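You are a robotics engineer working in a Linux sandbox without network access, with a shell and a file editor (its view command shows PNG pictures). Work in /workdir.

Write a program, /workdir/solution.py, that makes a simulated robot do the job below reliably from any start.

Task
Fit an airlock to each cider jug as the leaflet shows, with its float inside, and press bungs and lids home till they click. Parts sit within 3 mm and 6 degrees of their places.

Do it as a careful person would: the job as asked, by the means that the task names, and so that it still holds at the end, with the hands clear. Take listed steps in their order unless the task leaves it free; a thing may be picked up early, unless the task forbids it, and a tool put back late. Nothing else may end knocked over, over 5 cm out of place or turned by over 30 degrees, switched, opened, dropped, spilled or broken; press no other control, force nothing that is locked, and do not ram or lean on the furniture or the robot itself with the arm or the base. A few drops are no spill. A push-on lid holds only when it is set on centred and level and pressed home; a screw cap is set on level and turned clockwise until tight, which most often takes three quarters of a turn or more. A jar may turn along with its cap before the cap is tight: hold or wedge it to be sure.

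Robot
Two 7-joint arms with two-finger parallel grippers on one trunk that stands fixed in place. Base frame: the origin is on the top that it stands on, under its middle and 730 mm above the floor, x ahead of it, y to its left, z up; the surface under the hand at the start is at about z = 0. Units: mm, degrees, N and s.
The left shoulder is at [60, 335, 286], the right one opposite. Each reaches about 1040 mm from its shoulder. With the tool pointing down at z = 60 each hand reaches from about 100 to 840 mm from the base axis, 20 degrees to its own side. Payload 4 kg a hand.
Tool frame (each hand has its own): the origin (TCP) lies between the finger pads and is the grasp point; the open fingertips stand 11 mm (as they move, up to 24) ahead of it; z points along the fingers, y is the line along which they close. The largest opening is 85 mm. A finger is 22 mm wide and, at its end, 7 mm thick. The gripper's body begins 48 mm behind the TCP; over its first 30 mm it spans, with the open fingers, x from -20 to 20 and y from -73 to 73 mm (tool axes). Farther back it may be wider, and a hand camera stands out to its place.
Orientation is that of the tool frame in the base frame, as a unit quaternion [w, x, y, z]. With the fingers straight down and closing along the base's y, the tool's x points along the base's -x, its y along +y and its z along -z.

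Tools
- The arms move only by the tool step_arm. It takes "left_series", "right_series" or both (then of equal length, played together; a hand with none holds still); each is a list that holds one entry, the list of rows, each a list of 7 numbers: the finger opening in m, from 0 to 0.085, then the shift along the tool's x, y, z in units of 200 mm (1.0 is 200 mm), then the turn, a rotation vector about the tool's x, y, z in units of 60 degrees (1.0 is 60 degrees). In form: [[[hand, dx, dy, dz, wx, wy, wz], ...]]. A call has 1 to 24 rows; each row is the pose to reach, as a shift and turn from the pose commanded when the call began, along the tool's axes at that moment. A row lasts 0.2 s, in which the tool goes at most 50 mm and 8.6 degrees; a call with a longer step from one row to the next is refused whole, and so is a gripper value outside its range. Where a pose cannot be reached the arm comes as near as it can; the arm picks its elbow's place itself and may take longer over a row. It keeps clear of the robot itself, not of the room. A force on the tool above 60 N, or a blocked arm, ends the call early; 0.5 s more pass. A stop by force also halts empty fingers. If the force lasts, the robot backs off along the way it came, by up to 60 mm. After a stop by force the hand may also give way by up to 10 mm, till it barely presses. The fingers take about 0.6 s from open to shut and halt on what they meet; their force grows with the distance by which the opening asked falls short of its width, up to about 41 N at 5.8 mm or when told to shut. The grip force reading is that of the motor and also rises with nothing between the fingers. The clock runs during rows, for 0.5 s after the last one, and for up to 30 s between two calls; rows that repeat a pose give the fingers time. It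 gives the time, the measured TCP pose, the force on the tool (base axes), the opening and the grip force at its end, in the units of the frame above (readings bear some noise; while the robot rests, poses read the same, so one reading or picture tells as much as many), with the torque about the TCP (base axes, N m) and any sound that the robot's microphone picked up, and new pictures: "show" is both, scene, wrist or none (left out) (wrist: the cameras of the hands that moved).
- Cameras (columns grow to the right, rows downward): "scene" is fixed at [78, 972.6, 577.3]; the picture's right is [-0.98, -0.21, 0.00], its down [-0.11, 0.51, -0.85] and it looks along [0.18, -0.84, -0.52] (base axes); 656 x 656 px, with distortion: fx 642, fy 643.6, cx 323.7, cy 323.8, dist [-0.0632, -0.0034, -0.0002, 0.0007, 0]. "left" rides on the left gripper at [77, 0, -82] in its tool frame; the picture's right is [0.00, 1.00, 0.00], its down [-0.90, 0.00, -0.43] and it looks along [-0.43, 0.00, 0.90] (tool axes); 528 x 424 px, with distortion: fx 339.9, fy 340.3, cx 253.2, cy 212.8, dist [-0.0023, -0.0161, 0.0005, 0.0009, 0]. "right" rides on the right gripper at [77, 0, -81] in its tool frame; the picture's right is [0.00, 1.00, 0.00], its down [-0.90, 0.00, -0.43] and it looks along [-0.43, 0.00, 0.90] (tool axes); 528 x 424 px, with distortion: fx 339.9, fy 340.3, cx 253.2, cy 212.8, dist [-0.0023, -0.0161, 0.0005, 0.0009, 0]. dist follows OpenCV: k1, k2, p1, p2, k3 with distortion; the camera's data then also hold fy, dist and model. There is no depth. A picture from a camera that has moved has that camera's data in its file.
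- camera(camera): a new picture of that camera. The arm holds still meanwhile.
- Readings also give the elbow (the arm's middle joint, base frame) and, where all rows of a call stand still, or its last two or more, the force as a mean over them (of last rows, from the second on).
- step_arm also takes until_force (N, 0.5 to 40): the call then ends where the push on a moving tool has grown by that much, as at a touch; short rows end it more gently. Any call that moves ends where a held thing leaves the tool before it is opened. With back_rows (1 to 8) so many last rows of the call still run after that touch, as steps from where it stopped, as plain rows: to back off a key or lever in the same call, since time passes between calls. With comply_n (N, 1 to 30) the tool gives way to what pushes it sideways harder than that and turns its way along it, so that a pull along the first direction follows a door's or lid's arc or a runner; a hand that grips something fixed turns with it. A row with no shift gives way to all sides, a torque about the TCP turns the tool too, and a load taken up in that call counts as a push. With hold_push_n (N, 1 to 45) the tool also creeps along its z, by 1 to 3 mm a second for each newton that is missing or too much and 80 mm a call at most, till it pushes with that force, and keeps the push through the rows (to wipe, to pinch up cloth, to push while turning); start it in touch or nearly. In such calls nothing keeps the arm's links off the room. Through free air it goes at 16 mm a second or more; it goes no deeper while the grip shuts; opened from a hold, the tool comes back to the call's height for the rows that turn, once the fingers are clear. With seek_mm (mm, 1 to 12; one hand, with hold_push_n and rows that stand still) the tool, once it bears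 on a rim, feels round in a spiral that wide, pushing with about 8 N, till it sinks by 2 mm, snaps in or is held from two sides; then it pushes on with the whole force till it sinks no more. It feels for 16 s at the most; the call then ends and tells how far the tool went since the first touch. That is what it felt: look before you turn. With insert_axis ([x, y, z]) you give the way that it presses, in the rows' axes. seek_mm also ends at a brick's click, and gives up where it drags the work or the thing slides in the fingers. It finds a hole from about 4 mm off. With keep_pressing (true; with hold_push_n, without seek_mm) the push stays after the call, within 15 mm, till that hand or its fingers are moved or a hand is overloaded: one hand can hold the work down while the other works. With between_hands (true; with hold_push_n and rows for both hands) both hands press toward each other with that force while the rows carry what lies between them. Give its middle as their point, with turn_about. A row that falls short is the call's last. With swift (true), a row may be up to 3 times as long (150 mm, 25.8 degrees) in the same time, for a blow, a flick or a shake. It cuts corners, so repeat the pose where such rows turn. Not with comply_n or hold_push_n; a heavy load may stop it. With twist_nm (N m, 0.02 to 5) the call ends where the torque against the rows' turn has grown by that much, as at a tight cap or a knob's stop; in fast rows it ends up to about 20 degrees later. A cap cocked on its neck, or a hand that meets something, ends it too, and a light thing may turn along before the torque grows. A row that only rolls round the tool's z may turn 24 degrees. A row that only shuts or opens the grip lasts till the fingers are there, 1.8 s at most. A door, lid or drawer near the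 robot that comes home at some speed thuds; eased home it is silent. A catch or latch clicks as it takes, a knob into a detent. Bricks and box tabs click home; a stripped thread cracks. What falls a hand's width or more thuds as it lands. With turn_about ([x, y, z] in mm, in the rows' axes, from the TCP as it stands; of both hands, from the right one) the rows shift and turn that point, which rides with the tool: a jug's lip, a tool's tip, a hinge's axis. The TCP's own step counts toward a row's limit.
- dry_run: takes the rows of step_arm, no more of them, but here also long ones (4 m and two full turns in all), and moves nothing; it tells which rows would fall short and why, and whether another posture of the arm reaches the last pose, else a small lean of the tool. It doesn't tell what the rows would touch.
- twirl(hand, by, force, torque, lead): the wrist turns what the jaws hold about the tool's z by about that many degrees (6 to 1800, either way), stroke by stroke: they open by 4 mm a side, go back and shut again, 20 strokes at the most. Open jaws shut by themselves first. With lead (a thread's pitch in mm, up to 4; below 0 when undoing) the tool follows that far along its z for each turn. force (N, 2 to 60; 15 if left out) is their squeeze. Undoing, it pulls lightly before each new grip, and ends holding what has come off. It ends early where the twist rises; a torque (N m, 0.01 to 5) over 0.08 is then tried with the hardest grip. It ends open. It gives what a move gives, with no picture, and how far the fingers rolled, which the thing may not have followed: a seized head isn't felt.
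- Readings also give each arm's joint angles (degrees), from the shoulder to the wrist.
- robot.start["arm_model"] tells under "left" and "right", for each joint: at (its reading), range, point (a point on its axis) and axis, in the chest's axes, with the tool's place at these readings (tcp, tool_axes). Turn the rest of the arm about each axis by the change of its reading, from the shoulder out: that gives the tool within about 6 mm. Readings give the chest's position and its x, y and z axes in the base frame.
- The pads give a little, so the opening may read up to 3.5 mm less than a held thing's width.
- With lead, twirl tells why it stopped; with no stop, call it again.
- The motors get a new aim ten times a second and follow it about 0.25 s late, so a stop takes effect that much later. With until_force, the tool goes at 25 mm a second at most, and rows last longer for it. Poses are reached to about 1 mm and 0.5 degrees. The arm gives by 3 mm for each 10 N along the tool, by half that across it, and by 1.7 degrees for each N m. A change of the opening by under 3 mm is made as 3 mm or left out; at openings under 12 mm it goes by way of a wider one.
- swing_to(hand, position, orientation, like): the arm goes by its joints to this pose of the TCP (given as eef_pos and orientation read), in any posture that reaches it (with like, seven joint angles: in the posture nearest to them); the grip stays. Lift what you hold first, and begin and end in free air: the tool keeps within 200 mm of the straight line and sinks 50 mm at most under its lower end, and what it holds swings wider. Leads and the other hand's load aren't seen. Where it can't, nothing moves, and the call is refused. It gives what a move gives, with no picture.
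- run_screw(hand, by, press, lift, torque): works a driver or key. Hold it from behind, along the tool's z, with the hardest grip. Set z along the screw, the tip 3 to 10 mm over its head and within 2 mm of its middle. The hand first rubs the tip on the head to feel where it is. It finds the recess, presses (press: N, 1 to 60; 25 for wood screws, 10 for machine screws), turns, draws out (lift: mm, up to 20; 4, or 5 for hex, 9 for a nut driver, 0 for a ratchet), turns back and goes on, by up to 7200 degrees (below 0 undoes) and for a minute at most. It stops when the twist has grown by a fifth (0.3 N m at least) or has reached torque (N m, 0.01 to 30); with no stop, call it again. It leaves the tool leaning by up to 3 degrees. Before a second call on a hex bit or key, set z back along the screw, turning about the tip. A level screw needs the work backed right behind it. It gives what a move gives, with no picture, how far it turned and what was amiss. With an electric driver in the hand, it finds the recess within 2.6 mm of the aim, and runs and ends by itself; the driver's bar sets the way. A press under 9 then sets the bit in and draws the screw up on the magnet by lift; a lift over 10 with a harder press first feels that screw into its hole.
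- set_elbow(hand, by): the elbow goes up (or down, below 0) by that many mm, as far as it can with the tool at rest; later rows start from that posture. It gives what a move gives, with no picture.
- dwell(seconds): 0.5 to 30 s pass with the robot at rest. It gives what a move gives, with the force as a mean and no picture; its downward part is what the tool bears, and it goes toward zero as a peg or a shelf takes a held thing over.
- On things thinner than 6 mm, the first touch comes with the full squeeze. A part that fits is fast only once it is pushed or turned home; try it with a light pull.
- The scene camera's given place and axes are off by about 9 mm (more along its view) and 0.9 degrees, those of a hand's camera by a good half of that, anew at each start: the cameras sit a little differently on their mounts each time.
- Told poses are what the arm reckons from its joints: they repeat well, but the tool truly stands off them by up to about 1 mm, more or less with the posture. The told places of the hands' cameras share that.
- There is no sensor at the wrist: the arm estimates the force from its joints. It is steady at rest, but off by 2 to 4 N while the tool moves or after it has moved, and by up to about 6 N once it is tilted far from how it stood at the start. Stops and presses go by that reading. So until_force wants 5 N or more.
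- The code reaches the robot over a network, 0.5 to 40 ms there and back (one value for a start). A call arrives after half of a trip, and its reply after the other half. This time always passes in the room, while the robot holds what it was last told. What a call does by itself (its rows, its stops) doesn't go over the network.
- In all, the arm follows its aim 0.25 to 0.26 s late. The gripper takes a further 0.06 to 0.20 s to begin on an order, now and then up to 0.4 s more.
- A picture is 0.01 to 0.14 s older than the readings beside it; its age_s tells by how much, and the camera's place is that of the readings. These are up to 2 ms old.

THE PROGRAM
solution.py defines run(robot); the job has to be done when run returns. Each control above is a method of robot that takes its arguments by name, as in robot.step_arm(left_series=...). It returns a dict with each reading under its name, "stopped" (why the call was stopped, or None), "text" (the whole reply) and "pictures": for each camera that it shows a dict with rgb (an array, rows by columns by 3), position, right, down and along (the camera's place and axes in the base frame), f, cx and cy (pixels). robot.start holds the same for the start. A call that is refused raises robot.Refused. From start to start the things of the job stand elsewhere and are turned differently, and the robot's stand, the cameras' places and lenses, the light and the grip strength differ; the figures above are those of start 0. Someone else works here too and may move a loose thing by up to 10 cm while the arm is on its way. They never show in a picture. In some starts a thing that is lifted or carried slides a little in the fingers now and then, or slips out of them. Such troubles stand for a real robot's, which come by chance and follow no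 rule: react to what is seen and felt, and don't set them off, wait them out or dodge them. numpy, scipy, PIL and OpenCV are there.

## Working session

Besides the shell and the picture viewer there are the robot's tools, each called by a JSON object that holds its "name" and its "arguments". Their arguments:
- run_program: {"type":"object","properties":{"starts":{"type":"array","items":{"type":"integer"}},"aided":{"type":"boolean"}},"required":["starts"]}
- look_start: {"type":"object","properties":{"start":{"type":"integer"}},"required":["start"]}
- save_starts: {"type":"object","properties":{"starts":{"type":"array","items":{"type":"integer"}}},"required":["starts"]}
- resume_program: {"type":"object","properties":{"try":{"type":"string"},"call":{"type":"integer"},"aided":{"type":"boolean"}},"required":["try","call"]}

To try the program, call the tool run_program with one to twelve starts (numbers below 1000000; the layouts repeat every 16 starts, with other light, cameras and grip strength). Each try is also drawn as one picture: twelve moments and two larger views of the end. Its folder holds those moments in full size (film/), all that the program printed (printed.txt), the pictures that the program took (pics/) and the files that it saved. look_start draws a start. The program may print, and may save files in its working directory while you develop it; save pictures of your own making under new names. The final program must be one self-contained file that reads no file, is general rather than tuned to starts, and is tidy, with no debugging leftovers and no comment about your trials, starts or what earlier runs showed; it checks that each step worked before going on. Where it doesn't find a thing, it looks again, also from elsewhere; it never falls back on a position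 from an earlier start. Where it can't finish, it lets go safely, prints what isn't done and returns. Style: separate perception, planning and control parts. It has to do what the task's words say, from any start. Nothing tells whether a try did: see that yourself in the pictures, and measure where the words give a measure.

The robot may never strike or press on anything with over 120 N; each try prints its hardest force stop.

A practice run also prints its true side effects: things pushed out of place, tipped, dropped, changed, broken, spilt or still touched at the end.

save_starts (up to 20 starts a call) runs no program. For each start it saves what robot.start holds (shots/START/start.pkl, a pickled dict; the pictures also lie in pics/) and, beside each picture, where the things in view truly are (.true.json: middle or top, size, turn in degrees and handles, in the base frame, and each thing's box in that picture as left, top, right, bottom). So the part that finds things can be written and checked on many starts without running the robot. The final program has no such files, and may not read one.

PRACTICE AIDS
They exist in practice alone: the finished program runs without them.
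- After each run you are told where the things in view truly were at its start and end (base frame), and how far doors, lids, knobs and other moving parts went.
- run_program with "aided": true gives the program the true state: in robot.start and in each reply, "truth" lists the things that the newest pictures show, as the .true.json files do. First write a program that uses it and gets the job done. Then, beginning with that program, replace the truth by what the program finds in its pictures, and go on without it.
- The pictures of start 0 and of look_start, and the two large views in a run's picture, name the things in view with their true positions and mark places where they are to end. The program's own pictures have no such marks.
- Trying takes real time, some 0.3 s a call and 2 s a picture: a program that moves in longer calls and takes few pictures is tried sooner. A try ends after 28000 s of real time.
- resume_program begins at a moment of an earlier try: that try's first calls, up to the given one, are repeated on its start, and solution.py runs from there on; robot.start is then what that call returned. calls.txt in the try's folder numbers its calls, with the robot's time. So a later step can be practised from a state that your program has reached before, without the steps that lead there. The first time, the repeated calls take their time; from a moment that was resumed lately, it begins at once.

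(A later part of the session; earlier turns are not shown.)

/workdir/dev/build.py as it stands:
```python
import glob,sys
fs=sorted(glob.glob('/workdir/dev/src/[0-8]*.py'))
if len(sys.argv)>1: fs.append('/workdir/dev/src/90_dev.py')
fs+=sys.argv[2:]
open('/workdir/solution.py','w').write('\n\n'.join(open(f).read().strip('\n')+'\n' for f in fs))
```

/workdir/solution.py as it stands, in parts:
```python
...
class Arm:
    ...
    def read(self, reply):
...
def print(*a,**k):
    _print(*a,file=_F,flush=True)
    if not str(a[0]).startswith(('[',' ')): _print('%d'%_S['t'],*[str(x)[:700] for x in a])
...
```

```bash
cd /workdir && export OMP_NUM_THREADS=1 OPENBLAS_NUM_THREADS=1 && python dev/t57.py '02[23]_*' 2>&1 | cut -c1-220 | head -80;  python dev/t57.py '01[78]_*' 2>&1 | cut -c1-220
```

```text
022_start103  | 0,1>0,0 | 1,0 | 0,0    LIDS 0(0.6 -0.2 3.8) 0(-0.3 0.2 3.) 0(0.5 0.1 2.4)
022_start112  | 0,0 | 1,1 | 1,1>0,1    LIDS 0(0.1 0.6 3.4) 0(0.3 -0.4 3.1) 0(0.2 -0.2 4.)
022_start113  | 1,1>2,1 | 0,1>1,1 | 0,0>0,1    LIDS 0(0.3 0.3 3.) 0(0.1 -0.2 3.2) 0(0.4 0.1 3.6)
022_start114  | -1,0 | -1,1 | 0,0    LIDS 0(-0.2 0. 2.7) 0(-0.6 -0.5 3.6) 0(0.5 0.3 4.)
022_start118  | 0,0 | 0,0>-1,0 | 0,0    LIDS 0(-0.2 0.1 2.7) 0(0.1 0.3 3.1) 0(0.5 -0.4 4.1)
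022_start120  | 0,0>0,-1>0,-2 | 1,0 | -1,1    LIDS 0(0.4 -0.2 3.4) 0(-0.2 0.2 2.8) 0(0.6 -0.6 3.)
022_start122  | 1,0 | 1,0 | 2,1>-2,1t5    LIDS 0(0.1 -0. 3.1) 0(0.1 0. 2.8) 0(0.3 -0. 3.)
022_start124  | 0,1 | 1,1 | 0,0>0,0t1>1,1    LIDS 0(-0.1 0.1 2.9) 0(1.4 0.3 3.3) 0(-0.1 0.2 2.8)
022_start125  | 1,0>2,0 | -1,0 | 1,1    LIDS 0(0. -0.3 3.) 0(0.3 -0.3 3.9) 0(-0.2 -0.1 3.)
022_start126  | -1,-1>0,-1>0,1>-1,1 | 1,1 | 0,0    LIDS 0(-0.3 -0. 2.4) 0(0.1 -0.4 2.5) 9() 9() 9() 9() 9() 9() 9() 9() 10()
022_start135  | -1,1 | -1,0 | 1,0    LIDS 0(0.5 -0.3 2.9) 4(0.2 -0.9 3.1) 0(-0. 1. 2.8)
022_start151  | 0,0>0,0t1>0,0 | 2,2>2,3 | 1,0>0,0    LIDS 0(-0.1 0.4 2.5) 0(-0.4 -0. 3.4) 0(-0.2 0. 3.4)
023_start128  | 1,1 | 1,0>2,0    LIDS 1() 2() 1() 2() 3(-0.4 0.5 2.7) 1() 2() 1() 2() 1() 2() 1() 2() 1() 2() 1() 2() 1() 2() 1() 2() 1() 2() 2()
023_start129  | 0,0 | 1,0 | -1,-1>-2,0    LIDS 0(-0.2 -0.8 3.4) 0(-1. 0.4 4.5) 0(0.5 -0.6 3.4)
023_start130  | 0,-1 | 0,1 | -3,0t1    LIDS 0(-0.3 -0.1 3.1) 0(0.1 -0. 3.) 0(-0.5 -0.9 3.7)
023_start131     LIDS 
023_start132  | 1,1 | 0,1>-1,1 | 0,0    LIDS 0(-0.2 0.3 3.2) 0(-0. -0.1 3.3) 0(-0.1 -0.2 3.2)
023_start133     LIDS 
/017_start64  | -1,0 | -1,0 | -1,2>0,2>-1,2    LIDS 0(-0.1 -0.1 2.7) 0(0. 0.3 3.3) 0(0.1 -0.6 3.8)
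/017_start66  | 1,0 | 0,1 | -1,0    LIDS 0(0.3 -0. 3.1) 0(-0.2 0.1 2.4) 0(-0.2 -0.1 3.3)
/017_start67  | -1,1>-1,2 | 0,0>1,1t1>0,1>1,1 | 0,0    LIDS 2(-0.6 0.9 3.6) 0(0.2 -0.1 3.4) 0(-0.2 -0.3 2.8)
/017_start69  | 0,-1 | 0,0    LIDS 
/017_start70  | 0,-2 | 0,0>-1,0 | 0,1    LIDS 0(0.2 -0.2 2.7) 0(0.3 -0.2 2.8) 0(-0.1 -0.2 3.1)
/017_start71  | -1,0 | 0,-1    LIDS 
/017_start72  | 0,1 | 0,0 | 0,0    LIDS 0(0.1 -0.1 3.4) 0(-0.1 -0.1 2.6) 0(-0.1 0.2 3.3)
/017_start74  | 0,0 | 0,0 | 0,0    LIDS 0(-0. -0.1 3.1) 0(-0.2 0. 2.6) 0(-0.3 -0.5 2.7)
/017_start76  | 0,2 | 0,0 | 0,-1    LIDS 0(-0.2 0.1 3.7) 0(0.4 0.1 3.) 2(-0.7 -0.2 2.9)
/017_start79  | 0,0 | 0,0 | 0,0    LIDS 0(0.3 -0.5 3.6) 0(-0.4 -0.4 2.6) 0(-0.4 0.1 2.6)
/017_start87     LIDS 
/017_start88  | 0,0 | -1,-1>-1,0 | 0,0    LIDS 0(0.1 0.1 2.7) 0(0.1 -0.2 3.5) 0(-0.1 0.3 3.2)
018_start100  | 0,2 | 1,2>2,1 | 0,0>1,0    LIDS 0(0.2 -0.2 4.) 2(-0.9 -0.6 3.5) 0(0. 0.1 3.5)
018_start101  | 0,0 | 0,0>0,-1 | -1,0>0,0    LIDS 0(0.4 -0.3 3.4) 0(-0.2 0.1 3.1) 0(-0.1 -0.2 2.3)
018_start103  | 0,0 | 0,0    LIDS 
018_start105  | 0,0 | 0,0>0,1 | 1,1    LIDS 0(-0.3 -0.5 2.8) 0(0.4 -0.2 3.1) 0(0.1 0.6 3.1)
018_start107  | 0,0 | 0,1 | 1,0    LIDS 0(0.2 0.3 3.) 0(0.8 0.3 2.5) 0(-0.2 0.1 3.)
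018_start109  | -1,0 | 0,1>1,0 | 0,0>1,0    LIDS 0(-0.2 -0.3 3.3) 0(-0. 0. 2.) 0(0. 0.2 3.9)
018_start110  | 0,1>-1,1 | 0,0>1,0>2,0>2,-1 | 0,1    LIDS 0(-0. -0.3 2.9) 0(-0.6 0.3 3.3) 0(-0.4 0.1 2.8)
018_start119  | 1,0 | -1,1>-3,2t6>-2,1t4>-2,2t4 | 1,-1>-1,-1>0,0    LIDS 4(0.3 -0.5 3.7) 2(-1. -0.9 2.7) 0(0. -0.2 2.9)
/018_start69  | 0,-1 | 1,0>1,0t1>1,0 | 1,1    LIDS 0(-0. -0.3 3.2) 0(0. 0.7 3.1) 0(0.4 -0. 3.1)
/018_start96  | 2,1 | 1,0 | 0,1    LIDS 0(-0.1 -0.1 3.1) 0(0.5 -0.1 2.6) 0(-0. -0.1 3.)
/018_start97  | 0,1>1,1 | 1,0>0,1t1>0,1>0,0 | 1,2>1,1    LIDS 0(-0.6 0.6 3.3) 0(-0.1 -0.2 3.5) 0(-0.3 -0.3 3.1)
/018_start99  | -2,-1 | -1,0 | 0,-1    LIDS 0(0. -0.3 2.7) 0(0.3 -0.2 2.9) 6(-1. -1.2 2.8)
```

```bash
cd /workdir; head -5 runs/026_start130/calls.txt | cut -c1-300; sed -n 600,612p runs/026_start130/calls.txt | cut -c1-300
```

```text
1 4.6 s swing_to
2 9.2 s swing_to
3 11.9 s swing_to
4 12.6 s step_arm
5 17.2 s swing_to
600 1236.9 s step_arm
601 1238.6 s step_arm
602 1240.5 s step_arm
603 1242.4 s step_arm
604 1244.0 s step_arm
605 1246.1 s step_arm
606 1246.8 s step_arm
607 1248.2 s step_arm
608 1249.0 s step_arm
609 1251.1 s step_arm
610 1252.1 s step_arm
611 1252.8 s step_arm
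612 1254.1 s step_arm
```

```bash
cd /workdir && ls runs | grep -E '^0(19|20|21)' ; for r in runs/019* runs/020* runs/021*; do echo == $r; cat $r/log.txt 2>/dev/null | cut -c1-200 | head -45; cat $r/printed.txt | cut -c1-200 | head -30; done; ls dev/*.py
```

```text
019_start0
020_start0
021_start0
== runs/019_start0
left 0 A [ 0.78 -0.53] [-0.41  0.43] [0.03 0.23] [0.13 0.33]
left 0 B [-0.62 -0.33] [0.53 0.18] [ 0.44 -0.06] [-0.52 -0.09] [-0.37  0.23] [0.64 0.14] [-0.11 -0.07]
left 0 C [-0.51  0.42] [ 0.1  -0.16] [-0.09 -0.14] [0.18 0.32] [-0.56  0.04]
left 0 D [ 0.29 -0.73] [-0.21  0.2 ] [-0.07  0.07] [-0.12  0.36] [-0.17  0.36] [-0.17  0.36] [ 0.33 -0.24]
left 0 A [ 0.25 -0.39] [ 0.08 -0.33] [-0.12  0.47] [-0.12  0.37]
left 0 B [0.75 0.26] [-0.96 -0.42] [ 0.23 -0.08] [0.33 0.02] [0.38 0.02] [-0.52 -0.18] [-0.36  0.05]
left 0 C [-0.26 -0.38] [-0.35  0.17] [ 0.17 -0.25] [0.68 0.01] [-0.62  0.21]
left 0 D [ 0.09 -0.91] [-0.26  0.16] [-0.16  0.35] [-0.26  0.19] [-0.26  0.25] [-0.26  0.25] [-0.16  0.15]
left 1 A [0.13 0.19] [0.22 0.23] [-0.01  0.04] [ 0.19 -0.06]
left 1 B [-0.02  0.41] [-0.44 -0.58] [0.47 0.59] [ 0.1  -0.27] [-0.1  -0.27] [-0.1  -0.27] [0.03 0.6 ]
left 1 C [-0.59  0.05] [0.36 0.1 ] [0.18 0.05] [-0.25  0.62] [ 0.25 -0.68]
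left 1 D [0.06 0.31] [-0.16 -0.13] [-0.07 -0.07] [ 0.03 -0.04] [ 0.07 -0.03] [ 0.03 -0.04] [ 0.2  -0.06]
left 1 A [-0.51 -0.33] [ 0.58 -0.04] [0.41 0.34] [-0.49 -0.11]
left 1 B [-0.17 -0.5 ] [ 0.21 -0.28] [-0.25  0.59] [-0.17 -0.31] [-0.27 -0.01] [ 0.56 -0.27] [ 0.35 -0.11]
left 1 C [-1.28 -0.45] [0.53 0.19] [-0.34 -0.2 ] [-0.03  0.52] [ 0.13 -0.2 ]
left 1 D [-0.02 -0.85] [-0.59  0.49] [0.25 0.12] [0.45 0.12] [0.45 0.12] [0.45 0.12] [0.53 0.26]
left 2 A [ 0.52 -0.62] [-0.15  0.57] [ 0.14 -0.24] [-0.03  0.23]
left 2 B [-0.57 -0.5 ] [0.66 0.1 ] [-0.39 -0.01] [ 0.91 -0.21] [-0.45  0.36] [-0.28  0.35] [-0.18 -0.25]
left 2 C [-0.57 -0.56] [-0.06 -0.15] [ 0.3  -0.18] [0.44 0.3 ] [-0.72  0.1 ]
left 2 D [-0.31  0.15] [0.43 0.  ] [ 0.14 -0.5 ] [ 0.14 -0.5 ] [ 0.14 -0.5 ] [ 0.14 -0.5 ] [-0.47  0.7 ]
left 2 A [-0.56 -1.09] [-0.11  0.58] [0.26 0.08] [0.14 0.56]
left 2 B [-0.12 -0.84] [-0.57 -0.22] [0.67 0.07] [0.02 0.11] [0.22 0.11] [-0.61 -0.06] [0.42 0.31]
left 2 C [-0.86 -0.05] [ 0.65 -0.04] [-0.08  0.4 ] [-0.22 -0.31] [ 0.64 -0.01]
left 2 D [ 0.12 -0.13] [ 0.09 -0.08] [ 0.06 -0.17] [-0.04 -0.07] [-0.04 -0.07] [-0.04 -0.07] [-0.11  0.29]
left 3 A [-0.24 -0.12] [-0.25 -0.09] [-0.19  0.23] [0.92 0.41]
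left 3 B [ 0.26 -0.34] [-0.16 -0.16] [0.25 0.41] [ 0.18 -0.04] [0.15 0.01] [-0.46 -0.07] [0.24 0.23]
left 3 C [-0.51  0.77] [-0.47 -0.31] [0.59 0.06] [ 0.12 -0.42] [0.31 0.71]
left 3 D [-0.02 -0.39] [-0.39  0.11] [-0.23  0.  ] [-0.13  0.  ] [-0.13 -0.1 ] [-0.13 -0.1 ] [ 0.02 -0.16]
left 3 A [ 0.31 -0.33] [0.14 0.8 ] [-0.11 -0.16] [-0.16 -0.1 ]
left 3 B [0.24 0.53] [ 0.32 -0.46] [ 0.44 -0.7 ] [-0.76  0.21] [0.42 0.54] [0.85 0.03] [-0.95 -0.09]
== runs/020_start0
after swing [-0.09 -0.16  0.7 ] [ 0.08 -0.05  0.15]
0 0.05 1 mean [ 0.11 -0.06  0.73  0.08 -0.05  0.15] sd [0.   0.   0.11 0.   0.   0.  ]
0 0.2 1 mean [ 0.26 -0.06  0.49  0.08 -0.05  0.15] sd [0.15 0.   0.38 0.   0.   0.  ]
0 0.5 1 mean [ 0.36 -0.11  0.19  0.08 -0.05  0.15] sd [0.09 0.09 0.43 0.   0.   0.  ]
0 1 1 mean [ 0.5  -0.05  0.4   0.08 -0.05  0.15] sd [0.08 0.11 0.17 0.   0.   0.  ]
0 2 1 mean [ 0.56  0.18  0.24  0.08 -0.05  0.15] sd [0.09 0.11 0.14 0.   0.   0.  ]
0 2 4 mean [ 0.47  0.33  0.09  0.08 -0.05  0.15] sd [0.17 0.14 0.4  0.   0.   0.  ]
0 6 10 mean [ 0.38 -0.07  0.34  0.08 -0.05  0.15] sd [0.16 0.33 0.23 0.   0.   0.  ]
0 12 3 mean [ 0.73 -0.06 -0.18  0.08 -0.04  0.15] sd [0.15 0.07 0.25 0.   0.04 0.  ]
0 12 20 mean [ 0.65  0.22 -0.25  0.08 -0.05  0.15] sd [0.16 0.29 0.16 0.   0.   0.  ]
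after swing [-0.13 -0.18  0.2 ] [ 0.2  -0.08  0.3 ]
1 0.05 1 mean [-0.11 -0.18  0.43  0.15  0.05  0.2 ] sd [0.04 0.   0.11 0.   0.   0.  ]
1 0.2 1 mean [-0.08 -0.14  0.44  0.15  0.05  0.2 ] sd [0.07 0.07 0.24 0.   0.   0.  ]
1 0.5 1 mean [ 0.09 -0.11  0.29  0.15  0.05  0.2 ] sd [0.04 0.12 0.34 0.   0.   0.  ]
1 1 1 mean [ 0.11 -0.03  0.42  0.15  0.05  0.2 ] sd [0.09 0.07 0.23 0.   0.   0.  ]
1 2 1 mean [ 0.09 -0.39  0.41  0.15  0.05  0.2 ] sd [0.08 0.12 0.23 0.   0.   0.  ]
1 2 4 mean [ 0.04 -0.23  0.49  0.15  0.05  0.2 ] sd [0.13 0.09 0.25 0.   0.   0.  ]
1 6 10 mean [ 0.12 -0.18  0.87  0.15  0.05  0.2 ] sd [0.15 0.1  0.29 0.   0.   0.  ]
1 12 3 mean [ 0.16 -0.46  0.92  0.14  0.06  0.2 ] sd [0.18 0.11 0.24 0.03 0.02 0.01]
1 12 20 mean [-0.06 -0.43  0.86  0.15  0.05  0.2 ] sd [0.13 0.23 0.36 0.   0.   0.  ]
after swing [-0.04  0.29  0.5 ] [ 0.02 -0.08 -0.08]
2 0.05 1 mean [-0.04  0.29  0.63 -0.01 -0.19 -0.08] sd [0.   0.   0.11 0.   0.   0.  ]
2 0.2 1 mean [ 0.09  0.24  0.74  0.01 -0.14 -0.06] sd [0.1  0.05 0.25 0.02 0.05 0.04]
2 0.5 1 mean [-0.1   0.33  0.45  0.02 -0.11 -0.06] sd [0.15 0.15 0.32 0.01 0.05 0.04]
2 1 1 mean [-0.1   0.48  0.21  0.02 -0.11 -0.04] sd [0.09 0.11 0.33 0.02 0.05 0.08]
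2 2 1 mean [-0.04  0.26  0.01  0.05 -0.08 -0.02] sd [0.09 0.1  0.2  0.04 0.04 0.06]
2 2 4 mean [-0.35  0.58  0.12  0.02 -0.1  -0.08] sd [0.28 0.09 0.22 0.02 0.07 0.  ]
2 6 10 mean [-0.75  0.89 -0.06  0.07 -0.1  -0.14] sd [0.18 0.39 0.25 0.06 0.02 0.05]
2 12 3 mean [-0.75  0.89 -0.08  0.13 -0.12 -0.09] sd [0.18 0.13 0.22 0.   0.   0.  ]
2 12 20 mean [-0.8   0.64  0.3   0.02 -0.11 -0.08] sd [0.24 0.17 0.26 0.01 0.05 0.  ]
== runs/021_start0
A rms 0.5064074793150729 max 1.0199240988414553 0.0
E rms 0.4393813137361706 max 0.9412163286725679 [3.56 0.41]
F rms 0.4787016390768184 max 1.3115469788390948 [3.75 0.42]
G rms 0.49478981420592905 max 0.9584403120379952 0.0
dev/_resume.py
dev/build.py
dev/chaos.py
dev/geo.py
dev/inh.py
dev/load.py
dev/mkresume.py
dev/montage.py
dev/nudge_variant.py
dev/runlog.py
dev/stats.py
dev/sub.py
dev/t1.py
dev/t10.py
dev/t11.py
dev/t12.py
dev/t13.py
dev/t14.py
dev/t15.py
dev/t16.py
dev/t17.py
dev/t18.py
dev/t19.py
dev/t2.py
dev/t20.py
dev/t21.py
dev/t22.py
dev/t23.py
dev/t24.py
dev/t25.py
dev/t26.py
dev/t27.py
dev/t28.py
dev/t29.py
dev/t3.py
dev/t30.py
dev/t31.py
dev/t32.py
dev/t33.py
dev/t34.py
dev/t35.py
dev/t36.py
dev/t37.py
dev/t38.py
dev/t39.py
dev/t4.py
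dev/t40.py
dev/t41.py
dev/t42.py
dev/t43.py
dev/t44.py
dev/t45.py
dev/t46.py
dev/t47.py
dev/t48.py
dev/t49.py
dev/t5.py
dev/t50.py
dev/t51.py
dev/t52.py
dev/t53.py
dev/t54.py
dev/t55.py
dev/t56.py
dev/t57.py
dev/t58.py
dev/t59.py
dev/t6.py
dev/t60.py
dev/t61.py
dev/t62.py
dev/t63.py
dev/t64.py
dev/t7.py
dev/t8.py
dev/t9.py
dev/vlog.py
dev/vs.py
dev/vs2.py
dev/vs3.py
dev/x_lid.py
dev/x_nudge.py
```

```bash
cd /workdir && export OMP_NUM_THREADS=1 OPENBLAS_NUM_THREADS=1 && python dev/build.py && awk 'length>100{print FILENAME": "FNR}' solution.py; python -m pyflakes solution.py 2>&1 | head; python - <<'E'
import re,ast
s=open('/workdir/solution.py').read(); t=ast.parse(s)
names=set()
for n in ast.walk(t):
    if isinstance(n,(ast.FunctionDef,ast.ClassDef)): names.add(n.name)
for n in t.body:
    if isinstance(n,ast.Assign):
        for x in ast.walk(n.targets[0]):
            if isinstance(x,ast.Name): names.add(x.id)
    if isinstance(n,(ast.Import,ast.ImportFrom)):
        for a in n.names: names.add(a.asname or a.name)
print([n for n in names if len(re.findall(r'\b%s\b'%n,s))<2])
E
wc -l solution.py; python dev/build.py dev
```

```text
python3.13: No module named pyflakes
['run', '__matmul__', '__getitem__']
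2403 solution.py
```

{"name": "run_program", "arguments": {"starts": [160,161,162,163,164,165,166,167,172,173,174,175], "aided": true}}

```text
start 160: the program ran to its end; ended at 953 s after 488 calls; force stops 0; side effects: none; picture: runs/027_start160/film.png
truly, at the start (base frame, mm): cider carrier middle [269.0, 180.0, 76.0], turned -87.0 degrees; airlock body middle [474.0, 476.0, 16.0], turned -82.0 degrees; airlock float middle [204.0, 537.0, 27.0], turned -88.0 degrees; airlock body middle [286.0, 484.0, 58.0], turned -88.0 degrees; airlock float middle [206.0, 482.0, 27.0], turned -88.0 degrees; airlock body middle [383.0, 390.0, 45.0], turned -94.0 degrees; airlock float middle [208.0, 427.0, 27.0], turned -88.0 degrees; bored bung middle [217.0, -29.0, 23.0], turned 148.0 degrees; airlock lid middle [305.0, -40.0, 15.0], turned -90.0 degrees; bored bung middle [245.0, -95.0, 23.0], turned -90.0 degrees; airlock lid middle [340.0, -95.0, 15.0], turned -90.0 degrees; bored bung middle [191.0, -153.0, 23.0], turned 83.0 degrees; airlock lid middle [345.0, -266.0, 6.0], turned -63.0 degrees; airlock leaflet middle [538.0, 240.0, 133.0], turned -96.0 degrees; bung board middle [270.0, -95.0, 5.0], turned -90.0 degrees; airlock board middle [266.0, 484.0, 23.0], turned -88.0 degrees
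truly, at the end (base frame, mm): cider carrier middle [269.0, 180.0, 76.0], turned -87.0 degrees; airlock body middle [275.0, 80.0, 178.0], turned -50.0 degrees; airlock body middle [269.0, 180.0, 178.0], turned -115.0 degrees; airlock body middle [264.0, 280.0, 178.0], turned -90.0 degrees; bored bung middle [269.0, 180.0, 152.0], turned 151.0 degrees; airlock lid middle [264.0, 280.0, 220.0], turned -26.0 degrees; bored bung middle [264.0, 280.0, 152.0], turned 3.0 degrees; airlock lid middle [269.0, 180.0, 220.0], turned -104.0 degrees; bored bung middle [275.0, 80.0, 152.0], turned 131.0 degrees; airlock lid middle [275.0, 80.0, 220.0], turned -76.0 degrees; airlock board middle [266.0, 484.0, 23.0], turned -88.0 degrees
646 Setback: the float isn't in the hand.
952 All three airlocks are fitted.
952 VERDICT BAD !!fl:140/99/tNone !!fl:140/99/tNone !!fl:140/99/tNone

start 161: the program ran to its end; ended at 1042 s after 525 calls; force stops 0; side effects: none; picture: runs/027_start161/film.png
truly, at the start (base frame, mm): cider carrier middle [277.0, 246.0, 76.0], turned -77.0 degrees; airlock body middle [407.0, 719.0, 17.0], turned 176.0 degrees; airlock float middle [260.0, 580.0, 27.0], turned -90.0 degrees; airlock body middle [522.0, 545.0, 17.0], turned 89.0 degrees; airlock float middle [260.0, 525.0, 27.0], turned -90.0 degrees; airlock body middle [436.0, 483.0, 45.0], turned 26.0 degrees; airlock float middle [260.0, 470.0, 27.0], turned -90.0 degrees; bored bung middle [260.0, 10.0, 23.0], turned -90.0 degrees; airlock lid middle [355.0, 10.0, 15.0], turned -90.0 degrees; bored bung middle [295.0, -45.0, 23.0], turned -90.0 degrees; airlock lid middle [376.0, -46.0, 15.0], turned 95.0 degrees; bored bung middle [207.0, -142.0, 14.0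], turned 45.0 degrees; airlock lid middle [356.0, -179.0, 6.0], turned 52.0 degrees; bung board middle [320.0, -45.0, 5.0], turned -90.0 degrees; airlock board middle [320.0, 525.0, 23.0], turned -90.0 degrees; airlock leaflet middle [573.0, 228.0, 133.0], turned -88.0 degrees
truly, at the end (base frame, mm): cider carrier middle [277.0, 246.0, 76.0], turned -77.0 degrees; airlock body middle [300.0, 148.0, 178.0], turned 84.0 degrees; airlock body middle [255.0, 343.0, 178.0], turned -59.0 degrees; airlock body middle [277.0, 245.0, 178.0], turned 23.0 degrees; bored bung middle [300.0, 148.0, 152.0], turned -63.0 degrees; airlock lid middle [255.0, 343.0, 220.0], turned 103.0 degrees; bored bung middle [277.0, 246.0, 152.0], turned -77.0 degrees; airlock lid middle [277.0, 245.0, 220.0], turned 114.0 degrees; bored bung middle [255.0, 343.0, 152.0], turned 58.0 degrees; airlock lid middle [300.0, 148.0, 220.0], turned 35.0 degrees; airlock board middle [320.0, 525.0, 23.0], turned -90.0 degrees
769 Setback: the left arm was stopped: stopped (left hand): the held thing left the tool; the commanded pose is now the measured one.
1042 All three airlocks are fitted.
1042 VERDICT BAD !!fl:140/99/tNone !!fl:140/99/tNone !!fl:140/99/tNone

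start 162: the program ran to its end; ended at 877 s after 446 calls; force stops 0; side effects: none; picture: runs/027_start162/film.png
truly, at the start (base frame, mm): cider carrier middle [329.0, 236.0, 76.0], turned -88.0 degrees; airlock body middle [429.0, 474.0, 45.0], turned -149.0 degrees; airlock float middle [264.0, 570.0, 27.0], turned -93.0 degrees; airlock body middle [340.0, 510.0, 58.0], turned -93.0 degrees; airlock float middle [438.0, 622.0, 18.0], turned 132.0 degrees; airlock body middle [436.0, 532.0, 45.0], turned 76.0 degrees; airlock float middle [257.0, 460.0, 27.0], turned -93.0 degrees; bored bung middle [255.0, 0.0, 23.0], turned -89.0 degrees; airlock lid middle [350.0, 2.0, 15.0], turned -89.0 degrees; bored bung middle [292.0, -54.0, 23.0], turned -89.0 degrees; airlock lid middle [387.0, -52.0, 15.0], turned -89.0 degrees; bored bung middle [195.0, -71.0, 17.0], turned -62.0 degrees; airlock lid middle [332.0, -144.0, 13.0], turned 35.0 degrees; bung board middle [317.0, -54.0, 5.0], turned -89.0 degrees; airlock leaflet middle [588.0, 217.0, 133.0], turned -85.0 degrees; airlock board middle [320.0, 512.0, 23.0], turned -93.0 degrees
truly, at the end (base frame, mm): cider carrier middle [329.0, 236.0, 76.0], turned -88.0 degrees; airlock body middle [332.0, 135.0, 178.0], turned 153.0 degrees; airlock body middle [326.0, 336.0, 178.0], turned -106.0 degrees; airlock body middle [329.0, 236.0, 178.0], turned 18.0 degrees; bored bung middle [329.0, 236.0, 152.0], turned -12.0 degrees; airlock lid middle [329.0, 236.0, 220.0], turned -85.0 degrees; bored bung middle [327.0, 336.0, 152.0], turned -28.0 degrees; airlock lid middle [332.0, 135.0, 220.0], turned -56.0 degrees; bored bung middle [332.0, 136.0, 152.0], turned -7.0 degrees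; airlock lid middle [326.0, 336.0, 220.0], turned 128.0 degrees; airlock board middle [320.0, 512.0, 23.0], turned -93.0 degrees
877 All three airlocks are fitted.
877 VERDICT BAD !!fl:140/99/tNone !!fl:140/99/tNone !!fl:140/99/tNone

start 163: the program ran to its end; ended at 1040 s after 513 calls; force stops 0; side effects: none; picture: runs/027_start163/film.png
truly, at the start (base frame, mm): cider carrier middle [289.0, 239.0, 76.0], turned -95.0 degrees; airlock body middle [386.0, 624.0, 45.0], turned -5.0 degrees; airlock float middle [260.0, 580.0, 27.0], turned -90.0 degrees; airlock body middle [340.0, 525.0, 58.0], turned -90.0 degrees; airlock float middle [260.0, 525.0, 27.0], turned -90.0 degrees; airlock body middle [509.0, 558.0, 16.0], turned -89.0 degrees; airlock float middle [445.0, 458.0, 10.0], turned 90.0 degrees; bored bung middle [247.0, 14.0, 23.0], turned -86.0 degrees; airlock lid middle [321.0, -22.0, 15.0], turned -110.0 degrees; bored bung middle [254.0, -62.0, 23.0], turned -175.0 degrees; airlock lid middle [387.0, -7.0, 15.0], turned 104.0 degrees; bored bung middle [249.0, -149.0, 17.0], turned 131.0 degrees; airlock lid middle [321.0, -112.0, 15.0], turned -106.0 degrees; bung board middle [310.0, -37.0, 5.0], turned -86.0 degrees; airlock leaflet middle [593.0, 221.0, 133.0], turned -92.0 degrees; airlock board middle [320.0, 525.0, 23.0], turned -90.0 degrees
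truly, at the end (base frame, mm): cider carrier middle [289.0, 239.0, 76.0], turned -95.0 degrees; airlock body middle [298.0, 338.0, 178.0], turned -10.0 degrees; airlock body middle [289.0, 238.0, 178.0], turned -95.0 degrees; airlock body middle [280.0, 139.0, 178.0], turned -149.0 degrees; bored bung middle [289.0, 239.0, 152.0], turned -63.0 degrees; airlock lid middle [280.0, 139.0, 220.0], turned -115.0 degrees; bored bung middle [279.0, 139.0, 152.0], turned -136.0 degrees; airlock lid middle [298.0, 338.0, 220.0], turned 143.0 degrees; bored bung middle [298.0, 338.0, 152.0], turned -95.0 degrees; airlock lid middle [289.0, 238.0, 220.0], turned -80.0 degrees; airlock board middle [320.0, 525.0, 23.0], turned -90.0 degrees
1039 All three airlocks are fitted.
1039 VERDICT BAD !!fl:100/0/t0 !!fl:199/0/t0

start 164: the program ran to its end; ended at 885 s after 459 calls; force stops 0; side effects: none; picture: runs/027_start164/film.png
truly, at the start (base frame, mm): cider carrier middle [221.0, 204.0, 76.0], turned -99.0 degrees; airlock body middle [319.0, 552.0, 58.0], turned -89.0 degrees; airlock float middle [194.0, 555.0, 27.0], turned -89.0 degrees; airlock body middle [275.0, 501.0, 58.0], turned -89.0 degrees; airlock float middle [389.0, 467.0, 18.0], turned -91.0 degrees; airlock body middle [371.0, 574.0, 45.0], turned -122.0 degrees; airlock float middle [196.0, 445.0, 27.0], turned -89.0 degrees; bored bung middle [222.0, -30.0, 23.0], turned 165.0 degrees; airlock lid middle [305.0, -40.0, 15.0], turned -90.0 degrees; bored bung middle [245.0, -95.0, 23.0], turned -90.0 degrees; airlock lid middle [340.0, -95.0, 15.0], turned -90.0 degrees; bored bung middle [372.0, -40.0, 23.0], turned 10.0 degrees; airlock lid middle [366.0, -179.0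, 12.0], turned 23.0 degrees; airlock leaflet middle [545.0, 157.0, 133.0], turned -88.0 degrees; bung board middle [270.0, -95.0, 5.0], turned -90.0 degrees; airlock board middle [255.0, 501.0, 23.0], turned -89.0 degrees
truly, at the end (base frame, mm): cider carrier middle [221.0, 204.0, 76.0], turned -99.0 degrees; airlock body middle [221.0, 204.0, 178.0], turned -174.0 degrees; airlock body middle [205.0, 106.0, 178.0], turned -98.0 degrees; airlock body middle [237.0, 303.0, 178.0], turned -131.0 degrees; airlock float middle [206.0, 106.0, 191.0], turned -82.0 degrees; bored bung middle [205.0, 105.0, 152.0], turned 156.0 degrees; airlock lid middle [221.0, 204.0, 220.0], turned -73.0 degrees; bored bung middle [221.0, 204.0, 152.0], turned -77.0 degrees; airlock lid middle [237.0, 303.0, 220.0], turned -41.0 degrees; bored bung middle [237.0, 303.0, 152.0], turned 105.0 degrees; airlock lid middle [205.0, 106.0, 220.0], turned 53.0 degrees; airlock board middle [255.0, 501.0, 23.0], turned -89.0 degrees
885 All three airlocks are fitted.
885 VERDICT BAD !!fl:99/0/t0

start 165: the program ran to its end; ended at 891 s after 449 calls; force stops 0; side effects: none; picture: runs/027_start165/film.png
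truly, at the start (base frame, mm): cider carrier middle [216.0, 231.0, 76.0], turned -91.0 degrees; airlock body middle [322.0, 532.0, 45.0], turned -91.0 degrees; airlock float middle [149.0, 601.0, 27.0], turned -93.0 degrees; airlock body middle [226.0, 542.0, 58.0], turned -93.0 degrees; airlock float middle [146.0, 546.0, 27.0], turned -93.0 degrees; airlock body middle [327.0, 591.0, 45.0], turned 142.0 degrees; airlock float middle [208.0, 428.0, 18.0], turned 179.0 degrees; bored bung middle [186.0, 5.0, 23.0], turned -75.0 degrees; airlock lid middle [248.0, 2.0, 15.0], turned -87.0 degrees; bored bung middle [191.0, -56.0, 23.0], turned -87.0 degrees; airlock lid middle [286.0, -51.0, 15.0], turned -87.0 degrees; bored bung middle [115.0, -88.0, 23.0], turned 171.0 degrees; airlock lid middle [270.0, -142.0, 13.0], turned -20.0 degrees; airlock leaflet middle [469.0, 135.0, 133.0], turned -93.0 degrees; bung board middle [216.0, -55.0, 5.0], turned -87.0 degrees; airlock board middle [206.0, 543.0, 23.0], turned -93.0 degrees
truly, at the end (base frame, mm): cider carrier middle [216.0, 231.0, 76.0], turned -91.0 degrees; airlock body middle [214.0, 131.0, 178.0], turned -106.0 degrees; airlock body middle [216.0, 231.0, 178.0], turned -148.0 degrees; airlock body middle [218.0, 331.0, 178.0], turned 96.0 degrees; bored bung middle [218.0, 331.0, 152.0], turned -31.0 degrees; airlock lid middle [214.0, 131.0, 220.0], turned -59.0 degrees; bored bung middle [216.0, 231.0, 152.0], turned -75.0 degrees; airlock lid middle [216.0, 231.0, 220.0], turned -65.0 degrees; bored bung middle [213.0, 131.0, 152.0], turned -129.0 degrees; airlock lid middle [218.0, 331.0, 220.0], turned -25.0 degrees; airlock board middle [206.0, 543.0, 23.0], turned -93.0 degrees
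890 All three airlocks are fitted.
890 VERDICT BAD !!fl:140/99/tNone !!fl:140/99/tNone !!fl:140/99/tNone

start 166: the program ran to its end; ended at 1071 s after 517 calls; force stops 0; side effects: none; picture: runs/027_start166/film.png
truly, at the start (base frame, mm): cider carrier middle [303.0, 243.0, 76.0], turned -90.0 degrees; airlock body middle [385.0, 575.0, 58.0], turned -90.0 degrees; airlock float middle [260.0, 580.0, 27.0], turned -90.0 degrees; airlock body middle [374.0, 345.0, 16.0], turned 11.0 degrees; airlock float middle [260.0, 525.0, 27.0], turned -90.0 degrees; airlock body middle [433.0, 521.0, 45.0], turned 127.0 degrees; airlock float middle [439.0, 426.0, 18.0], turned 141.0 degrees; bored bung middle [246.0, 32.0, 23.0], turned -22.0 degrees; airlock lid middle [355.0, 10.0, 15.0], turned -90.0 degrees; bored bung middle [269.0, -33.0, 23.0], turned 93.0 degrees; airlock lid middle [390.0, -45.0, 15.0], turned -90.0 degrees; bored bung middle [278.0, -150.0, 17.0], turned -22.0 degrees; airlock lid middle [344.0, -118.0, 15.0], turned 100.0 degrees; bung board middle [320.0, -45.0, 5.0], turned -90.0 degrees; airlock leaflet middle [574.0, 262.0, 133.0], turned -90.0 degrees; airlock board middle [320.0, 525.0, 23.0], turned -90.0 degrees
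truly, at the end (base frame, mm): cider carrier middle [303.0, 243.0, 76.0], turned -90.0 degrees; airlock body middle [303.0, 343.0, 178.0], turned -90.0 degrees; airlock body middle [304.0, 143.0, 178.0], turned -120.0 degrees; airlock body middle [303.0, 243.0, 178.0], turned 112.0 degrees; bored bung middle [303.0, 343.0, 152.0], turned 98.0 degrees; airlock lid middle [304.0, 143.0, 220.0], turned -105.0 degrees; bored bung middle [303.0, 243.0, 152.0], turned 122.0 degrees; airlock lid middle [303.0, 343.0, 220.0], turned -45.0 degrees; bored bung middle [304.0, 143.0, 152.0], turned -60.0 degrees; airlock lid middle [303.0, 243.0, 220.0], turned 101.0 degrees; airlock board middle [320.0, 525.0, 23.0], turned -90.0 degrees
711 Setback: the float isn't in the hand.
1071 All three airlocks are fitted.
1071 VERDICT BAD !!fl:140/99/tNone !!fl:140/99/tNone !!fl:140/99/tNone

start 167: the program ran to its end; ended at 1199 s after 547 calls; force stops 0; side effects: none; picture: runs/027_start167/film.png
truly, at the start (base frame, mm): cider carrier middle [242.0, -97.0, 76.0], turned -90.0 degrees; airlock body middle [330.0, 94.0, 17.0], turned 82.0 degrees; airlock float middle [303.0, 67.0, 18.0], turned -110.0 degrees; airlock body middle [303.0, 203.0, 58.0], turned -99.0 degrees; airlock float middle [224.0, 215.0, 27.0], turned -99.0 degrees; airlock body middle [415.0, 116.0, 16.0], turned -159.0 degrees; airlock float middle [215.0, 161.0, 27.0], turned -99.0 degrees; bored bung middle [210.0, -340.0, 23.0], turned -90.0 degrees; airlock lid middle [271.0, -306.0, 14.0], turned 77.0 degrees; bored bung middle [245.0, -395.0, 23.0], turned -90.0 degrees; airlock lid middle [340.0, -395.0, 15.0], turned -90.0 degrees; bored bung middle [151.0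, -500.0, 17.0], turned 5.0 degrees; airlock lid middle [258.0, -528.0, 6.0], turned 126.0 degrees; airlock leaflet middle [546.0, -8.0, 133.0], turned -85.0 degrees; bung board middle [270.0, -395.0, 5.0], turned -90.0 degrees; empty cider bottle middle [800.0, -420.0, 220.0], turned -180.0 degrees
truly, at the end (base frame, mm): cider carrier middle [242.0, -97.0, 76.0], turned -90.0 degrees; airlock body middle [243.0, -197.0, 178.0], turned -95.0 degrees; airlock body middle [242.0, -97.0, 178.0], turned -69.0 degrees; airlock body middle [242.0, 3.0, 178.0], turned 63.0 degrees; bored bung middle [242.0, -97.0, 152.0], turned -45.0 degrees; airlock lid middle [242.0, 3.0, 220.0], turned 93.0 degrees; bored bung middle [243.0, -197.0, 152.0], turned -120.0 degrees; airlock lid middle [243.0, -197.0, 220.0], turned -91.0 degrees; bored bung middle [242.0, 3.0, 152.0], turned -120.0 degrees; airlock lid middle [242.0, -97.0, 220.0], turned 127.0 degrees
truly, parts that move: shaker cradle slides from -8 (shut) to 8 (open) mm: -0 at the start, -0 to -0 on the way, -0 at the end; shaker clamp screw turns from 0 (shut) to 720 (open) degrees: 0 at the start, 0 to 0 on the way, 0 at the end; shaker clamp arm turns from 0 (shut) to 110 (open) degrees: 0 at the start, 0 to 0 on the way, 0 at the end
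372 Setback: the left arm didn't get there: None.
873 Setback: the float isn't where it was.
1199 All three airlocks are fitted.
1199 VERDICT BAD !!fl:99/0/t0

start 172: the program ran to its end; ended at 957 s after 479 calls; force stops 0; side effects: none; picture: runs/027_start172/film.png
truly, at the start (base frame, mm): cider carrier middle [230.0, -99.0, 76.0], turned -73.0 degrees; airlock body middle [357.0, 249.0, 58.0], turned -109.0 degrees; airlock float middle [378.0, 133.0, 10.0], turned -113.0 degrees; airlock body middle [298.0, 217.0, 58.0], turned -109.0 degrees; airlock float middle [222.0, 243.0, 27.0], turned -109.0 degrees; airlock body middle [324.0, 155.0, 58.0], turned -109.0 degrees; airlock float middle [204.0, 191.0, 27.0], turned -109.0 degrees; bored bung middle [223.0, -316.0, 23.0], turned 128.0 degrees; airlock lid middle [305.0, -340.0, 15.0], turned -90.0 degrees; bored bung middle [245.0, -395.0, 23.0], turned -90.0 degrees; airlock lid middle [331.0, -406.0, 15.0], turned -152.0 degrees; bored bung middle [168.0, -452.0, 23.0], turned -148.0 degrees; airlock lid middle [266.0, -456.0, 15.0], turned 6.0 degrees; airlock leaflet middle [547.0, -122.0, 133.0], turned -85.0 degrees; empty cider bottle middle [800.0, -420.0, 220.0], turned 180.0 degrees; bung board middle [270.0, -395.0, 5.0], turned -90.0 degrees
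truly, at the end (base frame, mm): cider carrier middle [230.0, -99.0, 76.0], turned -73.0 degrees; airlock body middle [259.0, -195.0, 178.0], turned 151.0 degrees; airlock body middle [230.0, -99.0, 178.0], turned -166.0 degrees; airlock body middle [201.0, -4.0, 178.0], turned -77.0 degrees; airlock float middle [231.0, -99.0, 191.0], turned -93.0 degrees; bored bung middle [259.0, -195.0, 152.0], turned 116.0 degrees; airlock lid middle [201.0, -4.0, 220.0], turned -133.0 degrees; bored bung middle [230.0, -99.0, 152.0], turned -103.0 degrees; airlock lid middle [259.0, -195.0, 220.0], turned -152.0 degrees; bored bung middle [201.0, -4.0, 152.0], turned -147.0 degrees; airlock lid middle [230.0, -99.0, 220.0], turned 9.0 degrees
truly, parts that move: shaker cradle slides from -8 (shut) to 8 (open) mm: -0 at the start, -0 to -0 on the way, -0 at the end
225 Setback: the bung isn't where it was.
956 All three airlocks are fitted.
956 VERDICT OK

start 173: the program ran to its end; ended at 1194 s after 570 calls; force stops 0; side effects: none; picture: runs/027_start173/film.png
truly, at the start (base frame, mm): cider carrier middle [223.0, 249.0, 76.0], turned -79.0 degrees; airlock body middle [285.0, 575.0, 58.0], turned -90.0 degrees; airlock float middle [336.0, 524.0, 18.0], turned 156.0 degrees; airlock body middle [240.0, 525.0, 58.0], turned -90.0 degrees; airlock float middle [160.0, 525.0, 27.0], turned -90.0 degrees; airlock body middle [335.0, 473.0, 45.0], turned -138.0 degrees; airlock float middle [344.0, 596.0, 10.0], turned 86.0 degrees; bored bung middle [160.0, 10.0, 23.0], turned -90.0 degrees; airlock lid middle [241.0, 27.0, 15.0], turned -171.0 degrees; bored bung middle [172.0, -60.0, 23.0], turned 29.0 degrees; airlock lid middle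 [290.0, -45.0, 15.0], turned -90.0 degrees; bored bung middle [322.0, -103.0, 23.0], turned 161.0 degrees; airlock lid middle [234.0, -122.0, 15.0], turned -2.0 degrees; airlock board middle [220.0, 525.0, 23.0], turned -90.0 degrees; airlock leaflet middle [474.0, 195.0, 133.0], turned -96.0 degrees; bung board middle [220.0, -45.0, 5.0], turned -90.0 degrees
truly, at the end (base frame, mm): cider carrier middle [223.0, 249.0, 76.0], turned -79.0 degrees; airlock body middle [224.0, 249.0, 178.0], turned -123.0 degrees; airlock body middle [204.0, 348.0, 178.0], turned -139.0 degrees; airlock body middle [243.0, 152.0, 178.0], turned 99.0 degrees; bored bung middle [204.0, 347.0, 152.0], turned -72.0 degrees; airlock lid middle [204.0, 348.0, 220.0], turned -115.0 degrees; bored bung middle [243.0, 151.0, 152.0], turned 72.0 degrees; airlock lid middle [243.0, 152.0, 220.0], turned -78.0 degrees; bored bung middle [223.0, 249.0, 152.0], turned -131.0 degrees; airlock lid middle [224.0, 249.0, 220.0], turned 84.0 degrees; airlock board middle [220.0, 525.0, 23.0], turned -90.0 degrees
251 Setback: the left arm didn't get there: stopped in row 8 (left hand): the held thing left the tool; the commanded pose is now the measured one.
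1193 All three airlocks are fitted.
1193 VERDICT OK

start 174: the program ran to its end; ended at 1044 s after 509 calls; force stops 0; side effects: none; picture: runs/027_start174/film.png
truly, at the start (base frame, mm): cider carrier middle [281.0, 250.0, 76.0], turned -97.0 degrees; airlock body middle [388.0, 598.0, 58.0], turned -87.0 degrees; airlock float middle [451.0, 625.0, 10.0], turned -87.0 degrees; airlock body middle [345.0, 546.0, 58.0], turned -87.0 degrees; airlock float middle [265.0, 543.0, 27.0], turned -87.0 degrees; airlock body middle [437.0, 548.0, 45.0], turned 134.0 degrees; airlock float middle [419.0, 426.0, 18.0], turned 78.0 degrees; bored bung middle [253.0, 57.0, 17.0], turned 62.0 degrees; airlock lid middle [361.0, 26.0, 15.0], turned -156.0 degrees; bored bung middle [295.0, -45.0, 23.0], turned -90.0 degrees; airlock lid middle [377.0, -59.0, 15.0], turned -8.0 degrees; bored bung middle [199.0, -118.0, 17.0], turned -48.0 degrees; airlock lid middle [367.0, -178.0, 6.0], turned -127.0 degrees; bung board middle [320.0, -45.0, 5.0], turned -90.0 degrees; airlock board middle [325.0, 545.0, 23.0], turned -87.0 degrees; airlock leaflet middle [594.0, 255.0, 133.0], turned -92.0 degrees
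truly, at the end (base frame, mm): cider carrier middle [281.0, 250.0, 76.0], turned -97.0 degrees; airlock body middle [294.0, 349.0, 178.0], turned -95.0 degrees; airlock body middle [282.0, 250.0, 178.0], turned -95.0 degrees; airlock body middle [268.0, 151.0, 178.0], turned 126.0 degrees; bored bung middle [269.0, 150.0, 152.0], turned 122.0 degrees; airlock lid middle [268.0, 151.0, 220.0], turned -119.0 degrees; bored bung middle [281.0, 250.0, 152.0], turned -68.0 degrees; airlock lid middle [282.0, 250.0, 220.0], turned -30.0 degrees; bored bung middle [294.0, 349.0, 152.0], turned -105.0 degrees; airlock lid middle [294.0, 349.0, 220.0], turned -101.0 degrees; airlock board middle [325.0, 545.0, 23.0], turned -87.0 degrees
1043 All three airlocks are fitted.
1043 VERDICT BAD !!fl:99/0/t0

start 175: the program ran to its end; ended at 948 s after 461 calls; force stops 0; side effects: none; picture: runs/027_start175/film.png
truly, at the start (base frame, mm): cider carrier middle [279.0, 257.0, 76.0], turned -86.0 degrees; airlock body middle [335.0, 575.0, 58.0], turned -90.0 degrees; airlock float middle [210.0, 580.0, 27.0], turned -90.0 degrees; airlock body middle [290.0, 525.0, 58.0], turned -90.0 degrees; airlock float middle [210.0, 525.0, 27.0], turned -90.0 degrees; airlock body middle [439.0, 563.0, 16.0], turned -62.0 degrees; airlock float middle [387.0, 593.0, 18.0], turned -130.0 degrees; bored bung middle [210.0, 10.0, 23.0], turned -90.0 degrees; airlock lid middle [268.0, 28.0, 15.0], turned -63.0 degrees; bored bung middle [231.0, -50.0, 23.0], turned -99.0 degrees; airlock lid middle [348.0, -65.0, 15.0], turned 51.0 degrees; bored bung middle [222.0, -152.0, 17.0], turned -175.0 degrees; airlock lid middle [348.0, -205.0, 6.0], turned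 -22.0 degrees; airlock leaflet middle [515.0, 216.0, 133.0], turned -89.0 degrees; bung board middle [270.0, -45.0, 5.0], turned -90.0 degrees; airlock board middle [270.0, 525.0, 23.0], turned -90.0 degrees
truly, at the end (base frame, mm): cider carrier middle [279.0, 257.0, 76.0], turned -86.0 degrees; airlock body middle [272.0, 357.0, 178.0], turned -146.0 degrees; airlock body middle [279.0, 257.0, 178.0], turned 154.0 degrees; airlock body middle [286.0, 157.0, 178.0], turned -88.0 degrees; bored bung middle [271.0, 357.0, 152.0], turned 49.0 degrees; airlock lid middle [272.0, 357.0, 220.0], turned -29.0 degrees; bored bung middle [279.0, 257.0, 152.0], turned -67.0 degrees; airlock lid middle [279.0, 257.0, 220.0], turned 56.0 degrees; bored bung middle [286.0, 157.0, 152.0], turned 169.0 degrees; airlock lid middle [286.0, 157.0, 220.0], turned -48.0 degrees; airlock board middle [270.0, 525.0, 23.0], turned -90.0 degrees
948 All three airlocks are fitted.
948 VERDICT BAD !!fl:100/0/t0
```

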